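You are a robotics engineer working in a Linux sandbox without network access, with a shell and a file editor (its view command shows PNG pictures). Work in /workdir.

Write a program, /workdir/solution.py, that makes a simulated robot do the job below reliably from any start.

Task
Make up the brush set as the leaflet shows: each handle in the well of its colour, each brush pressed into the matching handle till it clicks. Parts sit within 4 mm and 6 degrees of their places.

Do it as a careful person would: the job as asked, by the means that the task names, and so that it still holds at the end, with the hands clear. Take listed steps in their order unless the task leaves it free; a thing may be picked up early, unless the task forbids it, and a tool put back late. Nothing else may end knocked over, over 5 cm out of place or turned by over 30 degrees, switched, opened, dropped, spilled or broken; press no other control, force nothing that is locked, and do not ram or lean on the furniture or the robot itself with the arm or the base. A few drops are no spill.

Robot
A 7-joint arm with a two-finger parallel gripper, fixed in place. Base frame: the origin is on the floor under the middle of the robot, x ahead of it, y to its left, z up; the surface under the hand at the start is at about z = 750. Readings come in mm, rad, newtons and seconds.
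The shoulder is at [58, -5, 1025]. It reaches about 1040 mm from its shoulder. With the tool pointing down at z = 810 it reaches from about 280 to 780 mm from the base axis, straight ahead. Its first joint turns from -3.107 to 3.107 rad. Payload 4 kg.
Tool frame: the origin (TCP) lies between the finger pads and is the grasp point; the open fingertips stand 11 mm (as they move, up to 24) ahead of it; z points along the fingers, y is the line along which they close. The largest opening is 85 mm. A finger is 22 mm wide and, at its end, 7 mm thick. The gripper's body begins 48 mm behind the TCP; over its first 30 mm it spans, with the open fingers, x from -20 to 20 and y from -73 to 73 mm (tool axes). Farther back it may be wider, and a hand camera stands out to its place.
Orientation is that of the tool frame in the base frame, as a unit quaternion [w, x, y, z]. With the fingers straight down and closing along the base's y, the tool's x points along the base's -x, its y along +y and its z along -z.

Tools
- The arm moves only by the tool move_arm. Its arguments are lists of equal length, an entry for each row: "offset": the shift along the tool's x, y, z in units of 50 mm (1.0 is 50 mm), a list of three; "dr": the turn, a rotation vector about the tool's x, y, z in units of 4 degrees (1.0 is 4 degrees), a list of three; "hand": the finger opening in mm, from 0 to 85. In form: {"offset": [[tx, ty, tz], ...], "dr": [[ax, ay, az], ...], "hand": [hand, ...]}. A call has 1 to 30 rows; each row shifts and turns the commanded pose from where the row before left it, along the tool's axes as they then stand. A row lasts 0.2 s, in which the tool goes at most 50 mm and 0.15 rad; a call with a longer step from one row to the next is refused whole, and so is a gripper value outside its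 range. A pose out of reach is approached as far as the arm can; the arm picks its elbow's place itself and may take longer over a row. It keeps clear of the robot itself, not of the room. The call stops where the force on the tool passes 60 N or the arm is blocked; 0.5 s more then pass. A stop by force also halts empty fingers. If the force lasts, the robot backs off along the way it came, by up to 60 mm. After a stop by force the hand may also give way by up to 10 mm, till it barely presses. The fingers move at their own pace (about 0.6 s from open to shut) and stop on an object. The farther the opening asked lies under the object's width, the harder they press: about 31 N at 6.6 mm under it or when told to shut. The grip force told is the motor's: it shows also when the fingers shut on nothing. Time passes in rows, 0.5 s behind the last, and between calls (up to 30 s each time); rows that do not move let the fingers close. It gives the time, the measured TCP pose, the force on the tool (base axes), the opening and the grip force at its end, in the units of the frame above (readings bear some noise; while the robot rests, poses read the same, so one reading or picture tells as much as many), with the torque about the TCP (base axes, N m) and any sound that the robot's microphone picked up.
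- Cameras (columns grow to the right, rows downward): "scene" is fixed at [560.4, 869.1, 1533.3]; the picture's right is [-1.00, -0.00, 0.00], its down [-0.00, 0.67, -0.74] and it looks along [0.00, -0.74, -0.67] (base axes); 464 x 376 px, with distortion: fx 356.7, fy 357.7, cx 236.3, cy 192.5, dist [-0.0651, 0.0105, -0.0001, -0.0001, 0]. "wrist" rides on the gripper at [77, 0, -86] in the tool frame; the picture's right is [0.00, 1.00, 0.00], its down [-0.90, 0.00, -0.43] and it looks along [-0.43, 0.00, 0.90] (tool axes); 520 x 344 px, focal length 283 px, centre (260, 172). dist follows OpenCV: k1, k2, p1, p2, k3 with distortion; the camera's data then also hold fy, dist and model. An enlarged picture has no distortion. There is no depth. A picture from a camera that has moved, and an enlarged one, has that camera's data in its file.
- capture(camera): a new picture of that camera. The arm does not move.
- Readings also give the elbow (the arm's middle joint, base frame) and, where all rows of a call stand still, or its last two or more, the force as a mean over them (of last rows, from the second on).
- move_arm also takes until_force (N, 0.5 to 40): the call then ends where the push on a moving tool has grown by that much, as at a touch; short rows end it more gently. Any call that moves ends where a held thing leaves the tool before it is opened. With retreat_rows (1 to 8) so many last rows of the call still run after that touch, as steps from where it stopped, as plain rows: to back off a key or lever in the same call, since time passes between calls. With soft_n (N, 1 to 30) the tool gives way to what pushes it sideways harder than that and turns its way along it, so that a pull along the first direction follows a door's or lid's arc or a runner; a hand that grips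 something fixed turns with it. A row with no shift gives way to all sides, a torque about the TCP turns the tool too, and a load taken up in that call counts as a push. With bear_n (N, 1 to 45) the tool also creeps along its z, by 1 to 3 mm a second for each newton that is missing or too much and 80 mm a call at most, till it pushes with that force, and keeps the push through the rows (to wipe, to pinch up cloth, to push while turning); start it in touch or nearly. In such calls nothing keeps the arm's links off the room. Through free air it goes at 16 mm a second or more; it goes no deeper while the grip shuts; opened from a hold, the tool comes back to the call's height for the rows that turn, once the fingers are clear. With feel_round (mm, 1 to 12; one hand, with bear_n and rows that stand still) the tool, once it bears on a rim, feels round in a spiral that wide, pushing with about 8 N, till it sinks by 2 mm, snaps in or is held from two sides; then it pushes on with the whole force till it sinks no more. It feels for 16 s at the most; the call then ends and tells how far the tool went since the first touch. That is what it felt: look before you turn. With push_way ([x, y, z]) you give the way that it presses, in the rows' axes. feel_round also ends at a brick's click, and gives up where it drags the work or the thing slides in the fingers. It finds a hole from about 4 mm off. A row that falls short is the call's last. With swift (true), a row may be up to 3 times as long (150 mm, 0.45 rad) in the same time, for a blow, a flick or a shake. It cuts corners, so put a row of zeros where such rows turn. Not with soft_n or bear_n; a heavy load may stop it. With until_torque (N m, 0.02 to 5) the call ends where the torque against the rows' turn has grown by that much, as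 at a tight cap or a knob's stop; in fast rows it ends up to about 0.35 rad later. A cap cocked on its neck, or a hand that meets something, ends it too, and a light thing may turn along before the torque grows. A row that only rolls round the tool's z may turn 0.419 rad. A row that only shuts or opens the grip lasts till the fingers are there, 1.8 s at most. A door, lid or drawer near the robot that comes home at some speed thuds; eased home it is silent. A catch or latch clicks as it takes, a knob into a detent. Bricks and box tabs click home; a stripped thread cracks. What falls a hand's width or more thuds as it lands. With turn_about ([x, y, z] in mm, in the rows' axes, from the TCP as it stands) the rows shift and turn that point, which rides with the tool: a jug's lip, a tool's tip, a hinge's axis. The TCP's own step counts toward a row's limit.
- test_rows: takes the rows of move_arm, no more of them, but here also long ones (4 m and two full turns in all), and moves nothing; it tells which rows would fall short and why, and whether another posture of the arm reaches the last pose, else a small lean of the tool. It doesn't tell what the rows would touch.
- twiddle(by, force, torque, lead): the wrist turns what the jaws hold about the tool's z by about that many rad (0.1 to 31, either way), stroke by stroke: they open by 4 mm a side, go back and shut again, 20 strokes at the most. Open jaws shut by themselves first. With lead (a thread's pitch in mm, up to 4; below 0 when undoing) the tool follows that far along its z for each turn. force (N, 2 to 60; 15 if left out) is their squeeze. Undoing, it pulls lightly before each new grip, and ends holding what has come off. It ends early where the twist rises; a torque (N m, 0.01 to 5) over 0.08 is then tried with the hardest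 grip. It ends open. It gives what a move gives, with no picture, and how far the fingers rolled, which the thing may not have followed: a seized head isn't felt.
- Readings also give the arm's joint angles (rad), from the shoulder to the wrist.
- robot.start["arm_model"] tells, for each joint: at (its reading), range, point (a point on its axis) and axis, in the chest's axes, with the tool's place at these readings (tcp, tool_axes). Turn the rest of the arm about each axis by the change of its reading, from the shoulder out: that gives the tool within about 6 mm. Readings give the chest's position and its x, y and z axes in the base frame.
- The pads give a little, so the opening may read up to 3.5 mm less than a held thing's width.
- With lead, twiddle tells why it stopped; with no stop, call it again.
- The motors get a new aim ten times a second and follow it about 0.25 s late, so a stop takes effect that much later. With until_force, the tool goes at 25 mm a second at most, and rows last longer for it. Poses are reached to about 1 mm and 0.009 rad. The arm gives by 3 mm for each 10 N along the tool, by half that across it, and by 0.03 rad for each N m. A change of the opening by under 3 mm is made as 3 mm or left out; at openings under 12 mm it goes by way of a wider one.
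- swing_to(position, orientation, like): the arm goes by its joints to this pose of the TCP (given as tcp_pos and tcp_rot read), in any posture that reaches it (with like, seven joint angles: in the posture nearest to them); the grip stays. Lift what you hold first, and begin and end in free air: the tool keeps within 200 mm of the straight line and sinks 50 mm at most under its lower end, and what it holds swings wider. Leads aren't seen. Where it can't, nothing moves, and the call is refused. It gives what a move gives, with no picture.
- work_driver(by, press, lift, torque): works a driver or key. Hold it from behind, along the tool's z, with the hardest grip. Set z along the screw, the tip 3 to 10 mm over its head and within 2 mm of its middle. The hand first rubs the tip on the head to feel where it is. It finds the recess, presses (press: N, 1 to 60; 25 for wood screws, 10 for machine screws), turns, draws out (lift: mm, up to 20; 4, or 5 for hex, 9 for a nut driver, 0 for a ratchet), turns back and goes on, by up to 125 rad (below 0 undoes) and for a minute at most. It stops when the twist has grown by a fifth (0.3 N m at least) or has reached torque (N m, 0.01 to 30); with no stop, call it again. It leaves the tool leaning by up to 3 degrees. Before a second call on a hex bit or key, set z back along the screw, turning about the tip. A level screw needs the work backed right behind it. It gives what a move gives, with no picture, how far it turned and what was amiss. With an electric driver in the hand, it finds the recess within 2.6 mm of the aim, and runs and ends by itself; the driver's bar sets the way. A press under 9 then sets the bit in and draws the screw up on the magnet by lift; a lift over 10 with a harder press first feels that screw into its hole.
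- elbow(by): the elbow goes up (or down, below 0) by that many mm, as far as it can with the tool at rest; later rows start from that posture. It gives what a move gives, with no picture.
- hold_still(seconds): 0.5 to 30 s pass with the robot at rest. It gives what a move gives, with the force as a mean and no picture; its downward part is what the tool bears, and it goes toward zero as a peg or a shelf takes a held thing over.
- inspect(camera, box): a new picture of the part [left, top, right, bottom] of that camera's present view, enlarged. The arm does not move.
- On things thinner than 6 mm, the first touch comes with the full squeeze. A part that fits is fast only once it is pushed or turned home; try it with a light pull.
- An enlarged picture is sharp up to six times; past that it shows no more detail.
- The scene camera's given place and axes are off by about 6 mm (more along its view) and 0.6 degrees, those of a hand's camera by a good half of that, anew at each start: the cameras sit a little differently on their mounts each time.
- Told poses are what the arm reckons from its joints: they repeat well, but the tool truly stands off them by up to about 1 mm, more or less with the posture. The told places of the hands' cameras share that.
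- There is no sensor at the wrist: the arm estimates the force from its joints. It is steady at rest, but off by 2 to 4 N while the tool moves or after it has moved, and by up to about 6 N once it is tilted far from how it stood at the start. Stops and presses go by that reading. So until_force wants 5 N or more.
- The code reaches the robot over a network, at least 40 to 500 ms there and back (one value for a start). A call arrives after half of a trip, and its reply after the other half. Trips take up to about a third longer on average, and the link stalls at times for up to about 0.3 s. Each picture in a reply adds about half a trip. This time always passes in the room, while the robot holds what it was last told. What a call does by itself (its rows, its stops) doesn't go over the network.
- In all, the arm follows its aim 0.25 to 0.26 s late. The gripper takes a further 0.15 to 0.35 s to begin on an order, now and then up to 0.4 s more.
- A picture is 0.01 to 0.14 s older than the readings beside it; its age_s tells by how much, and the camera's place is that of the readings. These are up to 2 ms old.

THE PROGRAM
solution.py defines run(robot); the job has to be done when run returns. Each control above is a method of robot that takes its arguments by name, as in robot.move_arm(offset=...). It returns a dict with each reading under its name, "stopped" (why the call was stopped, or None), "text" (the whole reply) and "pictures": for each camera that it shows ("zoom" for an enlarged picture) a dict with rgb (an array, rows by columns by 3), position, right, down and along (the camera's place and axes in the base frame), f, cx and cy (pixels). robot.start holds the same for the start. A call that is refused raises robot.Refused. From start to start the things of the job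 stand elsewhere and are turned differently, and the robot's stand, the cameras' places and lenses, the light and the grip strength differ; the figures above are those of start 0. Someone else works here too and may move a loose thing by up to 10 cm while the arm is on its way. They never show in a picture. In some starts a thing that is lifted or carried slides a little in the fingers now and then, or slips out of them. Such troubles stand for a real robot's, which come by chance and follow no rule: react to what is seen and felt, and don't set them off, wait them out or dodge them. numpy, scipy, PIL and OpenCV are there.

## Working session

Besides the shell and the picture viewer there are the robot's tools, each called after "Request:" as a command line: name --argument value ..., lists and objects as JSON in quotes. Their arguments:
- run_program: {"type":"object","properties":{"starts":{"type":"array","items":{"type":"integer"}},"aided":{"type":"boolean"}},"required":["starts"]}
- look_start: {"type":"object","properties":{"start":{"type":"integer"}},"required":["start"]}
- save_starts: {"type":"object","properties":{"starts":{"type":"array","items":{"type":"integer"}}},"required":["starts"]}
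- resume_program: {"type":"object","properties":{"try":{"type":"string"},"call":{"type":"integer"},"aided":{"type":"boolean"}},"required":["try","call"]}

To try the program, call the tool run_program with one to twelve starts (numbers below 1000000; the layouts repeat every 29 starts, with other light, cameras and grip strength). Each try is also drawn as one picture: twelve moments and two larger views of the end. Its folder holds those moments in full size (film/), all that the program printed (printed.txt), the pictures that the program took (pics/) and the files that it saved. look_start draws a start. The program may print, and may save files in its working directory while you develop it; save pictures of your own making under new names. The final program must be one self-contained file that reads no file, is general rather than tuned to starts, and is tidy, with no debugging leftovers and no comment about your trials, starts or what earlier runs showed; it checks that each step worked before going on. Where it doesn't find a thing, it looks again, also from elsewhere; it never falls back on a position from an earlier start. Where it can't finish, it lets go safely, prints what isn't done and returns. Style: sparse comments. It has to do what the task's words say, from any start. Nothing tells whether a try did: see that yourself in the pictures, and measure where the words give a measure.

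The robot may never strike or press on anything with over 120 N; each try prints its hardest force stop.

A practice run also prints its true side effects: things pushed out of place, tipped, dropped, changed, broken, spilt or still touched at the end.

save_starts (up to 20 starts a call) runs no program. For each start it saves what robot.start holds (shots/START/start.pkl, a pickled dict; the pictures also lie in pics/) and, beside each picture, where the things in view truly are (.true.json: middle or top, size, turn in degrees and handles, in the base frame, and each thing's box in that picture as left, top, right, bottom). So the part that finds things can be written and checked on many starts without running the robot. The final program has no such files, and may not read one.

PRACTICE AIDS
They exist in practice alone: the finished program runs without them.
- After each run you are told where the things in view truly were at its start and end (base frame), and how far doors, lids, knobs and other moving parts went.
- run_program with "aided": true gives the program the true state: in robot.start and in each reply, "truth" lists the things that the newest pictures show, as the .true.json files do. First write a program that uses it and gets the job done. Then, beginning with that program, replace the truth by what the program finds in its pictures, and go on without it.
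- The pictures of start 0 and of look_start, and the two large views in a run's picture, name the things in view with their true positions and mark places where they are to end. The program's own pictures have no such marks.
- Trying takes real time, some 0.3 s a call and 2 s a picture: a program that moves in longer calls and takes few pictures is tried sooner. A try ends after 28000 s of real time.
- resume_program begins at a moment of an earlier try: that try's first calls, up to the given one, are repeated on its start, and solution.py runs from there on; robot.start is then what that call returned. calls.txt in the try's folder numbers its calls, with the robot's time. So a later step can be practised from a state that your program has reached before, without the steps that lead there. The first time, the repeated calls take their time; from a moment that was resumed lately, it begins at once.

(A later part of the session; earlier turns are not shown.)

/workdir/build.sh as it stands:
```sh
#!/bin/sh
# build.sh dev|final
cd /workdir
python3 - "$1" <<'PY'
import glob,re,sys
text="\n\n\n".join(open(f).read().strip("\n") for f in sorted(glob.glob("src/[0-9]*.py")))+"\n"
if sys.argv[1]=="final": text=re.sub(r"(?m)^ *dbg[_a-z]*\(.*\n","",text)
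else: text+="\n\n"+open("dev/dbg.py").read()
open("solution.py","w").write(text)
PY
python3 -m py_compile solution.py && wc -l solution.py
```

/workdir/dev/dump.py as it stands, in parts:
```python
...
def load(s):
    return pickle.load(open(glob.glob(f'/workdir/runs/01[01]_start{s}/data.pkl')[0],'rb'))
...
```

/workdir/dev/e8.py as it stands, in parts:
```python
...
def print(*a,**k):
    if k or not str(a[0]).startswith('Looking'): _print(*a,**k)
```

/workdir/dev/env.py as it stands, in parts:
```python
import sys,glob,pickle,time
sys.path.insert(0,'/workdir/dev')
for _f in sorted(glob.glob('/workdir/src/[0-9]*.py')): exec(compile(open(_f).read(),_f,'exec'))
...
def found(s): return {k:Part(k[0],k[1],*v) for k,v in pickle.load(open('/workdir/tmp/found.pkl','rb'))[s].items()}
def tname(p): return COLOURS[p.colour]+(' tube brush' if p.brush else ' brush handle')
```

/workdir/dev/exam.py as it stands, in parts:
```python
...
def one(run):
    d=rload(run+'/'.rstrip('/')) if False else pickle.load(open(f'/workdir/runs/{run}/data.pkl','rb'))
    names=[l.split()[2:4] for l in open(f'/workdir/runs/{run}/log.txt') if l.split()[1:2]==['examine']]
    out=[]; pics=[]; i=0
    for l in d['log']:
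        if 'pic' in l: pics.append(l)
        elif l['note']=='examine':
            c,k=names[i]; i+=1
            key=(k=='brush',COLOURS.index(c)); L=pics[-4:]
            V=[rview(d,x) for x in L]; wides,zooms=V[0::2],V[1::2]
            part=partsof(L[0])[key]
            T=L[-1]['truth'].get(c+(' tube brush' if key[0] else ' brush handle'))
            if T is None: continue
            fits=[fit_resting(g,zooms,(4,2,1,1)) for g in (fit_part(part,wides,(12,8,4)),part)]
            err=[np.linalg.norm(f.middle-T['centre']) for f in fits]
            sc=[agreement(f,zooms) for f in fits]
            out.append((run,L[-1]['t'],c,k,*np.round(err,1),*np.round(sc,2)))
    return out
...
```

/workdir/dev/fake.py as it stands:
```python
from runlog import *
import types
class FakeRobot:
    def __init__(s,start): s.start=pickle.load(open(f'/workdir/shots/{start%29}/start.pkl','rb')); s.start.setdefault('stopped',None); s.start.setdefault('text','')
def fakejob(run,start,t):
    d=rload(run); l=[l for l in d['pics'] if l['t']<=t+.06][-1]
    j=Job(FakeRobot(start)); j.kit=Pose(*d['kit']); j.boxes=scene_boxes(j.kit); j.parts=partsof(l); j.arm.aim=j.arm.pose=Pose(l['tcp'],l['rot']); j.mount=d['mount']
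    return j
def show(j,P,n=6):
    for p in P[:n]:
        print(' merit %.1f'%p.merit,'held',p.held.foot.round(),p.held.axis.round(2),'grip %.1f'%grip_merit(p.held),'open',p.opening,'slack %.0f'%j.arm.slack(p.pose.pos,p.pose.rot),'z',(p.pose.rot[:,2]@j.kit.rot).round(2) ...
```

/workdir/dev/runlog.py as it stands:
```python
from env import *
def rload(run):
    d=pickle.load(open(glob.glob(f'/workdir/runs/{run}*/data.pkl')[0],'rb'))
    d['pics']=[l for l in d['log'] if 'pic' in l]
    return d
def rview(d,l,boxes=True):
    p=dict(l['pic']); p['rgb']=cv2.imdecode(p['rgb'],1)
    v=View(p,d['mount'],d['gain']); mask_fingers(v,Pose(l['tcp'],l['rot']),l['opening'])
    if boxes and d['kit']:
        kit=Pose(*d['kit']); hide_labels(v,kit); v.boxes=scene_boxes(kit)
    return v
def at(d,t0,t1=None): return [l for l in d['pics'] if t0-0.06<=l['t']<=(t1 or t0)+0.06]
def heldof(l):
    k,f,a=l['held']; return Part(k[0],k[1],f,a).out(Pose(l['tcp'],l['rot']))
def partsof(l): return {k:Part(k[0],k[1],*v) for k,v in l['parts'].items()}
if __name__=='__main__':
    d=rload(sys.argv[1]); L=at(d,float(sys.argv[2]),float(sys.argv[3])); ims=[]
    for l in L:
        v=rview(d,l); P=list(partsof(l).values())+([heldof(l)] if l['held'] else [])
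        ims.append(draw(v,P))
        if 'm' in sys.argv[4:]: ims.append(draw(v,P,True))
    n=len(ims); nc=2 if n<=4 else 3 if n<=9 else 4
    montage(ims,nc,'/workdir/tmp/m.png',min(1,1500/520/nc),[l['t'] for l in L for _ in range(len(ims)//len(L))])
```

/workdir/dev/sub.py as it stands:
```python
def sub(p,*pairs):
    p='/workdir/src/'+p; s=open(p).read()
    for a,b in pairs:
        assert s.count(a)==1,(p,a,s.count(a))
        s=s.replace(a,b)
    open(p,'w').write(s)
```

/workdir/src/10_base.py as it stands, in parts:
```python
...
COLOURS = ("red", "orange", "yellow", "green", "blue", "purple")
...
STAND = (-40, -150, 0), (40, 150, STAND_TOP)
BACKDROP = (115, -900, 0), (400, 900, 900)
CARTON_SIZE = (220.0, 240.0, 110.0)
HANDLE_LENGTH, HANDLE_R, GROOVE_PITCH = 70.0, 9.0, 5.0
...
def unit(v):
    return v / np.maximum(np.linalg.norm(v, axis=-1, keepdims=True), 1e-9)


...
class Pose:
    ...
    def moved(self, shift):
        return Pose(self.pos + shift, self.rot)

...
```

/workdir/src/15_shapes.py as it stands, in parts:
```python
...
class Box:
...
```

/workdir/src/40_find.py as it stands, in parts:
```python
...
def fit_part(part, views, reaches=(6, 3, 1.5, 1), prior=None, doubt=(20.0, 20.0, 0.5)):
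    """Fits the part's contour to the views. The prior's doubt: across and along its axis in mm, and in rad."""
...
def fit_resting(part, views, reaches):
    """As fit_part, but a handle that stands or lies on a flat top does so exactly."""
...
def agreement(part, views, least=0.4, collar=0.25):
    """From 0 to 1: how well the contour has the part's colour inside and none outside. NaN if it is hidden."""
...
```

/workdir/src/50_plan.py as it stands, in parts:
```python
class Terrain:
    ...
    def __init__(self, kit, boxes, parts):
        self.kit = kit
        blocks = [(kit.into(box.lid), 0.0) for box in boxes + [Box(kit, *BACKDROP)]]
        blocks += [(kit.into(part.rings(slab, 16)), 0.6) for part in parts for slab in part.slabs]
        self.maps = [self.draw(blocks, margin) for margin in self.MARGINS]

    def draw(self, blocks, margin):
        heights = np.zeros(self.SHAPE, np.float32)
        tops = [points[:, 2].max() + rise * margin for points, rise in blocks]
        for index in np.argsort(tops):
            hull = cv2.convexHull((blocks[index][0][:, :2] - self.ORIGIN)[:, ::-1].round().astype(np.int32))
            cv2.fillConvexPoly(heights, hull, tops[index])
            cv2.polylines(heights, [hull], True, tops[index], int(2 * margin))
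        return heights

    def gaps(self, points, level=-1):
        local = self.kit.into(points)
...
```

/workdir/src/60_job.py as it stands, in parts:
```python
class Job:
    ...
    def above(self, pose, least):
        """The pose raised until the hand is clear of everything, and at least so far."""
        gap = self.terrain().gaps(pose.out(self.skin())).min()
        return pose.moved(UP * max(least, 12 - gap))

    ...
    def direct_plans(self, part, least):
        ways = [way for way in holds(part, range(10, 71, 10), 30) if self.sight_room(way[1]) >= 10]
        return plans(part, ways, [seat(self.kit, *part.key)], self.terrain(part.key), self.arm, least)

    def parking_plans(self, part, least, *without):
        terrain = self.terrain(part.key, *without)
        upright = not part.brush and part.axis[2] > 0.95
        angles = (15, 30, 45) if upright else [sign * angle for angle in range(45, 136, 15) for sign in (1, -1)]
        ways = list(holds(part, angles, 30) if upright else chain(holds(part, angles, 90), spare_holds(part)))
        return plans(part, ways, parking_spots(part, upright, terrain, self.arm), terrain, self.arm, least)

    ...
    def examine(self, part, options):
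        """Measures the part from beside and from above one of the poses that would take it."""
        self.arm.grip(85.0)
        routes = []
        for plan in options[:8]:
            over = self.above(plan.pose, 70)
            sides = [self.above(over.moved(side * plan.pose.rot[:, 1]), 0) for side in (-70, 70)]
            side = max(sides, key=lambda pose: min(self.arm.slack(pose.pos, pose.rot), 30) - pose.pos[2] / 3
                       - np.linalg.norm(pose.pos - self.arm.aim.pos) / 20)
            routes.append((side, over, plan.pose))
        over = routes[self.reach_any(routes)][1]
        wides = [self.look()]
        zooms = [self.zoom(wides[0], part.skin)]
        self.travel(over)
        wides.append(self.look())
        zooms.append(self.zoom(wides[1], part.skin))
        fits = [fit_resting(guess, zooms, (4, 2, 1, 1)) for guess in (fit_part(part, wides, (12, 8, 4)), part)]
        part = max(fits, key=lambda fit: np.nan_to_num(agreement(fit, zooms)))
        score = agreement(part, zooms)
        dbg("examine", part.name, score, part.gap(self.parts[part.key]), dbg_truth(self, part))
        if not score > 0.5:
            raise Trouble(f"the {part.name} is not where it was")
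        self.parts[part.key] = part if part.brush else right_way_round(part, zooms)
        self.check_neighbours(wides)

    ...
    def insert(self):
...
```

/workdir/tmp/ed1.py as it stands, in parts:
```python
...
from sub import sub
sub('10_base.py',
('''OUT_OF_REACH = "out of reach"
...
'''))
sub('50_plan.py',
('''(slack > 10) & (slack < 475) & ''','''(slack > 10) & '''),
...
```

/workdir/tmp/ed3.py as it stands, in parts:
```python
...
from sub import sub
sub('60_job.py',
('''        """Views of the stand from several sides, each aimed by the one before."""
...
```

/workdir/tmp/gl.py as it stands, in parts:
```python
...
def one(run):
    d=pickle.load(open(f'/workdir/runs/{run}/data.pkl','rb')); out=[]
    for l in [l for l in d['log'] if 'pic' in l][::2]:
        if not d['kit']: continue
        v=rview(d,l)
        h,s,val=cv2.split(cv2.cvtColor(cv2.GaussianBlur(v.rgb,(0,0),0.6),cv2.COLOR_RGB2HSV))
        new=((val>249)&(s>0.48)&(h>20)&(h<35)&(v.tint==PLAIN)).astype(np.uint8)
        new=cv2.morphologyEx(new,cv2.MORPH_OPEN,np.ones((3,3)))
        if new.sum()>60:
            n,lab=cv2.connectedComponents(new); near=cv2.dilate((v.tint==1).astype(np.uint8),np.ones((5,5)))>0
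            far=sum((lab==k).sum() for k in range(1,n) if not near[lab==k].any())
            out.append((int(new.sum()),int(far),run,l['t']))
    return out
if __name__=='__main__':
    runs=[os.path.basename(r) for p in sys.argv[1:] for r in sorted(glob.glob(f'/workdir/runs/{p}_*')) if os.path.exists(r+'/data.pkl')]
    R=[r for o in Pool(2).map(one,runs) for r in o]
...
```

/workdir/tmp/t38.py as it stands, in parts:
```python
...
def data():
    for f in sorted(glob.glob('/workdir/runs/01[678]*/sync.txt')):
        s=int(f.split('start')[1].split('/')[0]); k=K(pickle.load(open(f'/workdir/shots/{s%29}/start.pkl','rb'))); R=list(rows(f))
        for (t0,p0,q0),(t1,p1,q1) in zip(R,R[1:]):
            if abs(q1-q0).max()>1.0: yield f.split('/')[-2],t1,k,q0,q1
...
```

```bash
cd /workdir && ./build.sh final; awk '$1>610' runs/023_start215/log.txt | cut -c1-300 | head -30; cut -c1-330 runs/023_start215/tests.txt | head; cat > tmp/p215.py <<'EOF'
import sys; sys.path.insert(0,'/workdir/dev')
from fake import *
j=fakejob('023_start215',215,640); p=j.parts[(True,4)]; print(p)
j.seated={k for k in j.ORDER if k<(True,4)}
rng=np.random.default_rng(0)
for i in range(4):
    q=replace(p,foot=p.foot+rng.normal(size=3)*(i>0),axis=unit(p.axis+0.01*rng.normal(size=3)*(i>0)))
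    print('direct'); show(j,j.direct_plans(q,-np.inf),3); print('park'); P=j.parking_plans(q,-np.inf); show(j,P,3)
EOF
python3 tmp/p215.py
```

```text
1461 solution.py
 611.2 held 0.6 [ 0.1  0.1 -0.4] 0.95 0.94 err [-0.1 -0.5  0.1] tilt 1/1
 611.2 socket [ 1.1 -0.8 -0.4] 0.88 err [-0.2 -0.1 -0.2] tilt 0/0
 617.2 aligned [-0.1  0.1  5.1] [ 0.008 -0.003  1.   ]
 619.5 pushed 13.0 [ 0.8 -0.3  2.7] False
 622.3   reply stopped in row 10: the force on the tool changed by as much as was asked; the commanded pose now lies on the row's line, as far along as the tool got ['heard: snap'] [737.  51. 934.] [ 0.7 -0.1  2.4]
 622.3 press 1.1 [ 0.7 -0.1  2.4] True 18
 629.8 no way [ 730. -272. 1623.] -347.7
 629.8 no way [ 725. -281. 1583.] -313.66
 629.8 no way [ 730. -272. 1623.] -347.7
 643.1 examine blue brush 0.48 3.52 err [121.5  54.8   1.2] tilt 91/90
 643.1 TROUBLE the blue brush is not where it was
 647.8 no way [600. 379. 990.] 40.76
 707.0 survey 11 [('purple brush', [-269.0, -393.0, 20.0], [1.0, 0.2, -0.0]), ('blue brush', [-137.0, -482.0, 19.0], [1.0, 0.2, -0.0])]
 733.5 examine blue brush 0.93 5.08 err [ 0.1 -0.6 -0.2] tilt 90/90
 739.0 plan blue brush 4.1 [ 97.   0. -10.] [-0.97  0.    0.26] 45.0 body
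 764.5   reply stopped in row 4: the force on the tool changed by as much as was asked; the commanded pose now lies on the row's line, as far along as the tool got [] [535.  92. 791.] [-0.9  0.7  1. ]
 778.6 examine blue brush 0.93 4.63 err [ 0.5 -0.2  0.1] tilt 90/90
 783.8 plan blue brush 3.5 [69.  0. 56.] [-0.87  0.   -0.5 ] 45.0 body
 803.4 held 0.69 [ 1.4  0.  -1. ] 0.91 0.9 err [ 0.9 -0.6 -0.3] tilt 2/0
 803.4 socket [ 0.  -0.2 -0.6] 0.81 err [-0.1 -1.6 -0.4] tilt 0/0
 807.9 aligned [ 0.1 -0.3  4.9] [ 0.005 -0.     1.   ]
 810.1 pushed 13.1 [ 1.6 -0.2  2. ] False
 812.7   reply stopped in row 9: the force on the tool changed by as much as was asked; the commanded pose now lies on the row's line, as far along as the tool got ['heard: snap'] [732.  -3. 912.] [ 0.5 -1.5  2.5]
 812.7 press 1.2 [ 0.5 -1.5  2.5] True 18
 830.1 examine purple brush 0.94 2.09 err [ 0.2 -0.8  0.5] tilt 90/90
 835.7 plan purple brush 3.1 [61.  0. 51.] [-0.87  0.   -0.5 ] 51.0 body
 857.4 held 0.5 [-0.5 -0.2  1.7] 0.85 0.84 err [ 0.5  0.1 -1.2] tilt 1/1
 857.4 socket [-0.2 -0.  -0.9] 0.83 err [-0.3 -0.5 -0.7] tilt 0/0
 864.6 aligned [-0.  -0.6  5.6] [-0.002  0.006  1.   ]
 866.8 pushed 12.6 [ 0.4 -0.7  3.5] False
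 181.8 23 [735. 144. 835.] [ 0.29  0.41 -0.87] [-0.5  -0.71 -0.5 ] would fall short: row 22, 23 (row 22: joint 7 at its end (1 is at the shoulder); short by 96.0 mm and 0.0 rad; another posture of the arm reaches the last pose)
 629.8 31 [ 785. -310.  783.] [ 0.29 -0.19 -0.94] [-0.57 -0.82 -0.01] would fall short: row 8, 9, 10, 11, 12, 13, 14, 15, 16, 17, 18, 19, 20, 21, 22, 23, 24, 25, 26, 27, 28, 29, 30 (row 8: joint 4 at its end (1 is at the shoulder); short by 6.0 mm and 0.0 rad; another posture of the arm reaches the last pose)
 629.8 53 [ 785. -310.  783.] [ 0.29 -0.19 -0.94] [-0.57 -0.82 -0.01] would fall short: row 8, 9, 10, 11, 12, 13, 14, 15, 16, 17, 18, 19, 20, 21, 22, 23, 24, 25, 26, 27, 28, 29, 30 (row 8: joint 4 at its end (1 is at the shoulder); short by 5.0 mm and 0.035 rad; another posture of the arm reaches the last pose)
 629.8 31 [ 785. -310.  783.] [ 0.29 -0.19 -0.94] [-0.57 -0.82 -0.01] would fall short: row 8, 9, 10, 11, 12, 13, 14, 15, 16, 17, 18, 19, 20, 21, 22, 23, 24, 25, 26, 27, 28, 29, 30 (row 8: joint 4 at its end (1 is at the shoulder); short by 6.0 mm and 0.0 rad; another posture of the arm reaches the last pose)
 629.8 53 [ 785. -310.  783.] [ 0.29 -0.19 -0.94] [-0.57 -0.82 -0.01] would fall short: row 8, 9, 10, 11, 12, 13, 14, 15, 16, 17, 18, 19, 20, 21, 22, 23, 24, 25, 26, 27, 28, 29, 30 (row 8: joint 4 at its end (1 is at the shoulder); short by 5.0 mm and 0.035 rad; another posture of the arm reaches the last pose)
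 629.8 30 [ 779. -318.  783.] [ 0.29 -0.19 -0.94] [-0.57 -0.82 -0.01] would fall short: row 9, 10, 11, 12, 13, 14, 15, 16, 17, 18, 19, 20, 21, 22, 23, 24, 25, 26, 27, 28, 29, 30 (row 9: joint 4 at its end (1 is at the shoulder); short by 30.0 mm and 0.035 rad; another posture of the arm reaches the last pose)
 629.8 53 [ 779. -318.  783.] [ 0.29 -0.19 -0.94] [-0.57 -0.82 -0.01] would fall short: row 9, 10, 11, 12, 13, 14, 15, 16, 17, 18, 19, 20, 21, 22, 23, 24, 25, 26, 27, 28, 29, 30 (row 9: joint 4 at its end (1 is at the shoulder); short by 8.0 mm and 0.07 rad; another posture of the arm reaches the last pose)
 629.8 30 [ 779. -318.  783.] [ 0.29 -0.19 -0.94] [-0.57 -0.82 -0.01] would fall short: row 9, 10, 11, 12, 13, 14, 15, 16, 17, 18, 19, 20, 21, 22, 23, 24, 25, 26, 27, 28, 29, 30 (row 9: joint 4 at its end (1 is at the shoulder); short by 30.0 mm and 0.035 rad; another posture of the arm reaches the last pose)
 629.8 53 [ 779. -318.  783.] [ 0.29 -0.19 -0.94] [-0.57 -0.82 -0.01] would fall short: row 9, 10, 11, 12, 13, 14, 15, 16, 17, 18, 19, 20, 21, 22, 23, 24, 25, 26, 27, 28, 29, 30 (row 9: joint 4 at its end (1 is at the shoulder); short by 8.0 mm and 0.07 rad; another posture of the arm reaches the last pose)
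 629.8 31 [ 785. -310.  783.] [ 0.29 -0.19 -0.94] [0.57 0.82 0.01] would fall short: row 8, 9, 10, 11, 12, 13, 14, 15, 16, 17, 18, 19, 20, 21, 22, 23, 24, 25, 26, 27, 28, 29, 30 (row 8: joint 4 at its end (1 is at the shoulder); short by 6.0 mm and 0.017 rad; another posture of the arm reaches the last pose)
Part(brush=True, colour=4, foot=array([ 738.21545432, -387.00568358,  767.04022044]), axis=array([0.56627742, 0.82418762, 0.00668141]), grasp='body')
direct
 merit -1.5 held [66.  0. 46.] [-0.94  0.   -0.34] grip 3.0 open 45.0 slack 40 z [ 0.14 -0.5  -0.85] y [-0.74  0.52 -0.42]
 merit -3.0 held [66.  0. 46.] [-0.94  0.   -0.34] grip 3.0 open 39.0 slack 40 z [ 0.14 -0.5  -0.85] y [-0.74  0.52 -0.42]
 merit -6.6 held [66.  0. 44.] [-0.94  0.   -0.34] grip 3.9 open 45.0 slack 40 z [ 0.14 -0.5  -0.85] y [-0.74  0.52 -0.42]
park
 merit 3.3 held [90.  0. 16.] [-1.  0. -0.] grip 4.9 open 45.0 slack 47 z [ 0.29 -0.19 -0.94] y [-0.77  0.53 -0.34]
 merit 3.2 held [80.  0. 16.] [-1.  0. -0.] grip 4.9 open 45.0 slack 50 z [ 0.29 -0.19 -0.94] y [-0.77  0.53 -0.34]
 merit 3.2 held [70.  0. 16.] [-1.  0. -0.] grip 4.9 open 45.0 slack 52 z [ 0.29 -0.19 -0.94] y [-0.77  0.53 -0.34]
direct
 merit -7.5 held [66.  0. 46.] [-0.94  0.   -0.34] grip 3.0 open 45.0 slack 41 z [ 0.14 -0.5  -0.85] y [-0.75  0.51 -0.42]
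 merit -8.1 held [66.  0. 44.] [-0.94  0.   -0.34] grip 3.9 open 39.0 slack 40 z [ 0.14 -0.5  -0.85] y [-0.75  0.51 -0.42]
 merit -9.0 held [66.  0. 46.] [-0.94  0.   -0.34] grip 3.0 open 39.0 slack 41 z [ 0.14 -0.5  -0.85] y [-0.75  0.51 -0.42]
park
 merit 2.8 held [100.   0.  19.] [-1.  0. -0.] grip 3.9 open 45.0 slack 72 z [ 0.35 -0.23 -0.91] y [-0.75  0.51 -0.42]
 merit 2.7 held [18.  0. 16.] [-1.  0. -0.] grip 3.8 open 27.54 slack 60 z [ 0.29 -0.19 -0.94] y [-0.78  0.53 -0.34]
 merit 2.7 held [90.  0. 19.] [-1.  0. -0.] grip 3.9 open 45.0 slack 74 z [ 0.35 -0.23 -0.91] y [-0.75  0.51 -0.42]
direct
 merit -7.3 held [66.  0. 46.] [-0.94  0.   -0.34] grip 3.0 open 45.0 slack 43 z [ 0.14 -0.5  -0.85] y [-0.75  0.51 -0.42]
 merit -8.8 held [66.  0. 46.] [-0.94  0.   -0.34] grip 3.0 open 39.0 slack 43 z [ 0.14 -0.5  -0.85] y [-0.75  0.51 -0.42]
park
 merit 2.5 held [100.   0.  19.] [-1.  0. -0.] grip 3.9 open 45.0 slack 48 z [ 0.28 -0.19 -0.94] y [-0.77  0.53 -0.34]
 merit 2.5 held [90.  0. 19.] [-1.  0. -0.] grip 3.9 open 45.0 slack 50 z [ 0.28 -0.19 -0.94] y [-0.77  0.53 -0.34]
 merit 2.4 held [80.  0. 19.] [-1.  0. -0.] grip 3.9 open 45.0 slack 53 z [ 0.28 -0.19 -0.94] y [-0.77  0.53 -0.34]
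direct
 merit -1.7 held [66.  0. 46.] [-0.94  0.   -0.34] grip 3.0 open 45.0 slack 37 z [ 0.13 -0.5  -0.86] y [-0.74  0.53 -0.42]
 merit -3.2 held [66.  0. 46.] [-0.94  0.   -0.34] grip 3.0 open 39.0 slack 37 z [ 0.13 -0.5  -0.86] y [-0.74  0.53 -0.42]
 merit -6.8 held [66.  0. 44.] [-0.94  0.   -0.34] grip 3.9 open 45.0 slack 37 z [ 0.13 -0.5  -0.86] y [-0.74  0.53 -0.42]
park
 merit 3.2 held [90.  0. 16.] [-1.  0. -0.] grip 4.9 open 45.0 slack 46 z [ 0.28 -0.19 -0.94] y [-0.76  0.55 -0.34]
 merit 3.2 held [80.  0. 16.] [-1.  0. -0.] grip 4.9 open 45.0 slack 48 z [ 0.28 -0.19 -0.94] y [-0.76  0.55 -0.34]
 merit 3.1 held [70.  0. 16.] [-1.  0. -0.] grip 4.9 open 45.0 slack 51 z [ 0.28 -0.19 -0.94] y [-0.76  0.55 -0.34]
```

```bash
cd /workdir && python3 - <<'EOF'
import json,glob
seen={}
for f in sorted(glob.glob('shots/0/**/*.true.json',recursive=True))+sorted(glob.glob('shots/12/**/*.true.json',recursive=True)):
    T=json.load(open(f)); T=T if isinstance(T,list) else T.get('things',T)
    for t in T:
        if 'brush' not in t['name'] or 'board' in t['name'] or 'stand' in t['name'] or 'leaf' in t['name']: seen[(f.split('/')[1],t['name'])]={k:v for k,v in t.items() if k not in('name','box')}
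for k,v in seen.items(): print(k,v)
EOF
python3 dev/runlog.py 023_start215 638 644
cat > tmp/pv.py <<'EOF'
import sys,os; sys.path.insert(0,'/workdir/dev')
from runlog import *
from multiprocessing import Pool
def one(run):
    d=pickle.load(open(f'/workdir/runs/{run}/data.pkl','rb'))
    names=[l.split()[2:4] for l in open(f'/workdir/runs/{run}/log.txt') if l.split()[1:2]==['examine']]
    out=[]; pics=[]; i=0
    for l in d['log']:
        if 'pic' in l: pics.append(l)
        elif l['note']=='examine':
            c,k=names[i]; i+=1
            key=(k=='brush',COLOURS.index(c)); L=pics[-4:]
            V=[rview(d,x) for x in L]; wides,zooms=V[0::2],V[1::2]
            part=partsof(L[0])[key]
            T=L[-1]['truth'].get(c+(' tube brush' if key[0] else ' brush handle'))
            fits=[fit_resting(g,zooms,(4,2,1,1)) for g in (fit_part(part,wides,(12,8,4)),part)]
            f=max(fits,key=lambda f:np.nan_to_num(agreement(f,zooms)))
            out.append((run,L[-1]['t'],c,k,round(float(np.linalg.norm(f.middle-T['centre'])),1) if T else -1,*[round(float(agreement(f,z)),2) for z in (zooms,zooms[:1],zooms[1:])]))
    return out
if __name__=='__main__':
    runs=[os.path.basename(r) for p in sys.argv[1:] for r in sorted(glob.glob(f'/workdir/runs/{p}_*')) if os.path.exists(r+'/data.pkl')]
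    R=[r for o in Pool(2).map(one,runs) for r in o]
    for r in R:
        if not(0<=r[4]<3) or not all(x>0.6 for x in r[5:]): print(*r)
EOF
OMP_NUM_THREADS=1 python3 tmp/pv.py 016 017 020 021 023
```

```text
('0', 'brush set kit board') {'centre': [635.0, 130.0, 764.0], 'size': [660.0, 350.0, 28.0], 'yaw': -90.0, 'tilt': 0, 'foot_top_z': [750.0, 778.0]}
('0', 'white brush stand') {'centre': [730.0, 130.0, 778.0], 'size': [300.0, 80.0, 32.0], 'yaw': -90.0, 'tilt': 0, 'foot_top_z': [762.0, 794.0]}
('12', 'brush set kit board') {'centre': [635.0, 80.0, 764.0], 'size': [660.0, 350.0, 28.0], 'yaw': -90.0, 'tilt': 0, 'foot_top_z': [750.0, 778.0]}
016_start10 1034.0 purple brush 1.6 0.82 nan nan
016_start8 1011.9 blue brush 28.3 nan nan nan
016_start8 1168.8 purple brush 41.2 nan nan nan
020_start74 761.4 purple brush 0.8 0.91 nan 0.88
020_start83 652.2 purple brush 3.5 0.94 0.86 0.91
021_start110 668.9 purple brush 1.2 0.92 nan 0.89
021_start86 220.2 orange handle 1.2 0.69 0.49 0.81
021_start86 423.1 orange handle 0.8 0.69 0.78 0.54
021_start86 553.7 orange handle 1.1 0.76 0.85 0.59
021_start86 570.2 orange handle 0.8 0.66 0.8 0.45
021_start87 818.1 blue brush 1.7 0.92 nan 0.89
021_start89 937.1 blue brush 1.1 0.89 nan 0.86
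023_start215 643.1 blue brush 133.3 0.48 0.91 0.0
```

View /workdir/tmp/m.png

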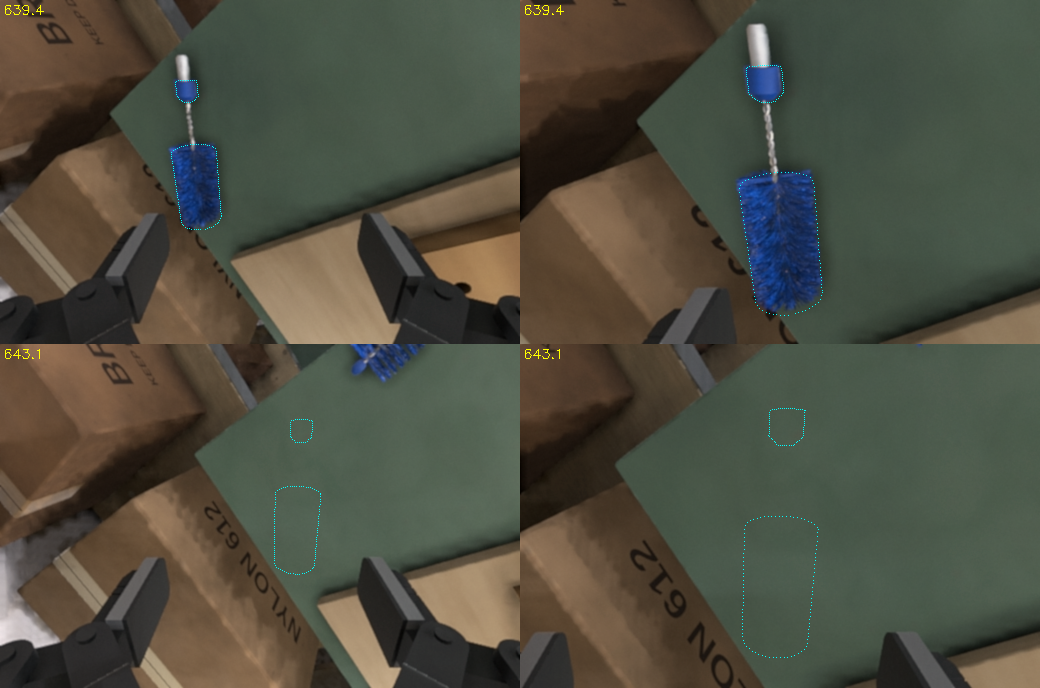

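```bash
cd /workdir && grep -n BACKDROP -r src dev/*.py | cut -c1-160; python3 - <<'EOF'
import sys; sys.path.insert(0,'dev')
from sub import sub
sub('10_base.py',("BACKDROP = (115, -900, 0), (400, 900, 900)\n","BACK_LIMIT = 98.0\n"))
sub('50_plan.py',("for box in boxes + [Box(kit, *BACKDROP)]]","for box in boxes]"),
("""        return heights

    def gaps""","""        # Shelf and leaflet can't be passed over, so plans keep farther from them than the way there has to.
        heights[int(BACK_LIMIT + margin - self.ORIGIN[0]):] = 900
        return heights

    def gaps"""))
sub('60_job.py',("        if not score > 0.5:\n","        if not score > 0.5 or agreement(part, zooms[1:]) < 0.25:\n"))
EOF
cat >> tmp/p215.py <<'EOF'
for i in range(6):
    q=replace(p,foot=p.foot+rng.normal(size=3)*(i>0)+[4*i,0,0],axis=unit(p.axis+0.01*rng.normal(size=3)*(i>0))); j.parts[q.key]=q
    j.arm.opening=j.arm.hand=85.
    P=j.parking_plans(q,-np.inf); out=[]
    for pl in P[:8]:
        over=j.above(pl.pose,70); out.append((round(pl.merit,1),int(over.pos[2]),[int(j.above(over.moved(s*pl.pose.rot[:,1]),0).pos[2]) for s in(-70,70)]))
    print(out[:5])
EOF
python3 tmp/p215.py | tail -7 | cut -c1-300
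```

```text
src/50_plan.py:11:        blocks = [(kit.into(box.lid), 0.0) for box in boxes + [Box(kit, *BACKDROP)]]
src/10_base.py:25:BACKDROP = (115, -900, 0), (400, 900, 900)
 merit 2.9 held [-80.   0.  16.] [ 1.  0. -0.] grip 4.9 open 45.0 slack 48 z [ 0.28 -0.19 -0.94] y [ 0.76 -0.55  0.34]
[(np.float64(3.3), 1606, [1658, 1582]), (np.float64(3.2), 852, [1658, 828]), (np.float64(3.2), 852, [1658, 828]), (np.float64(3.0), 852, [828, 1658]), (np.float64(2.9), 852, [828, 1658])]
[(np.float64(3.1), 852, [1658, 828]), (np.float64(3.0), 852, [1658, 828]), (np.float64(2.8), 852, [828, 1658]), (np.float64(2.7), 852, [828, 1658]), (np.float64(2.7), 852, [1657, 828])]
[(np.float64(2.7), 852, [1653, 823]), (np.float64(2.7), 854, [1658, 830]), (np.float64(2.7), 856, [1650, 821]), (np.float64(2.6), 853, [1657, 829]), (np.float64(2.6), 856, [1656, 826])]
[(np.float64(2.5), 855, [1650, 820]), (np.float64(2.4), 852, [1658, 828]), (np.float64(2.3), 856, [1654, 826]), (np.float64(2.3), 855, [820, 1650]), (np.float64(2.2), 856, [1660, 832])]
[(np.float64(2.2), 852, [1658, 828]), (np.float64(1.9), 854, [1650, 819]), (np.float64(1.9), 852, [828, 1658]), (np.float64(1.9), 855, [1660, 831]), (np.float64(1.8), 856, [1650, 821])]
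[(np.float64(2.0), 852, [1658, 828]), (np.float64(1.9), 853, [1650, 818]), (np.float64(1.8), 854, [1654, 825]), (np.float64(1.7), 852, [828, 1658]), (np.float64(1.6), 853, [818, 1650])]
```

```bash
cd /workdir && ./build.sh final && awk 'length>120' solution.py; grep -c dbg solution.py; diff tmp/solution_022.py solution.py
```

```text
1463 solution.py
0
25c25
< BACKDROP = (115, -900, 0), (400, 900, 900)
---
> BACK_LIMIT = 98.0
347c347,348
<             return "fall short" not in self.robot.test_rows(**self.rows(kept))["text"]
---
>             text = self.robot.test_rows(**self.rows(kept))["text"]
>             return "fall short" not in text
828c829
<         blocks = [(kit.into(box.lid), 0.0) for box in boxes + [Box(kit, *BACKDROP)]]
---
>         blocks = [(kit.into(box.lid), 0.0) for box in boxes]
838a840,841
>         # Shelf and leaflet can't be passed over, so plans keep farther from them than the way there has to.
>         heights[int(BACK_LIMIT + margin - self.ORIGIN[0]):] = 900
1168c1171
<         if not score > 0.5:
---
>         if not score > 0.5 or agreement(part, zooms[1:]) < 0.25:
```

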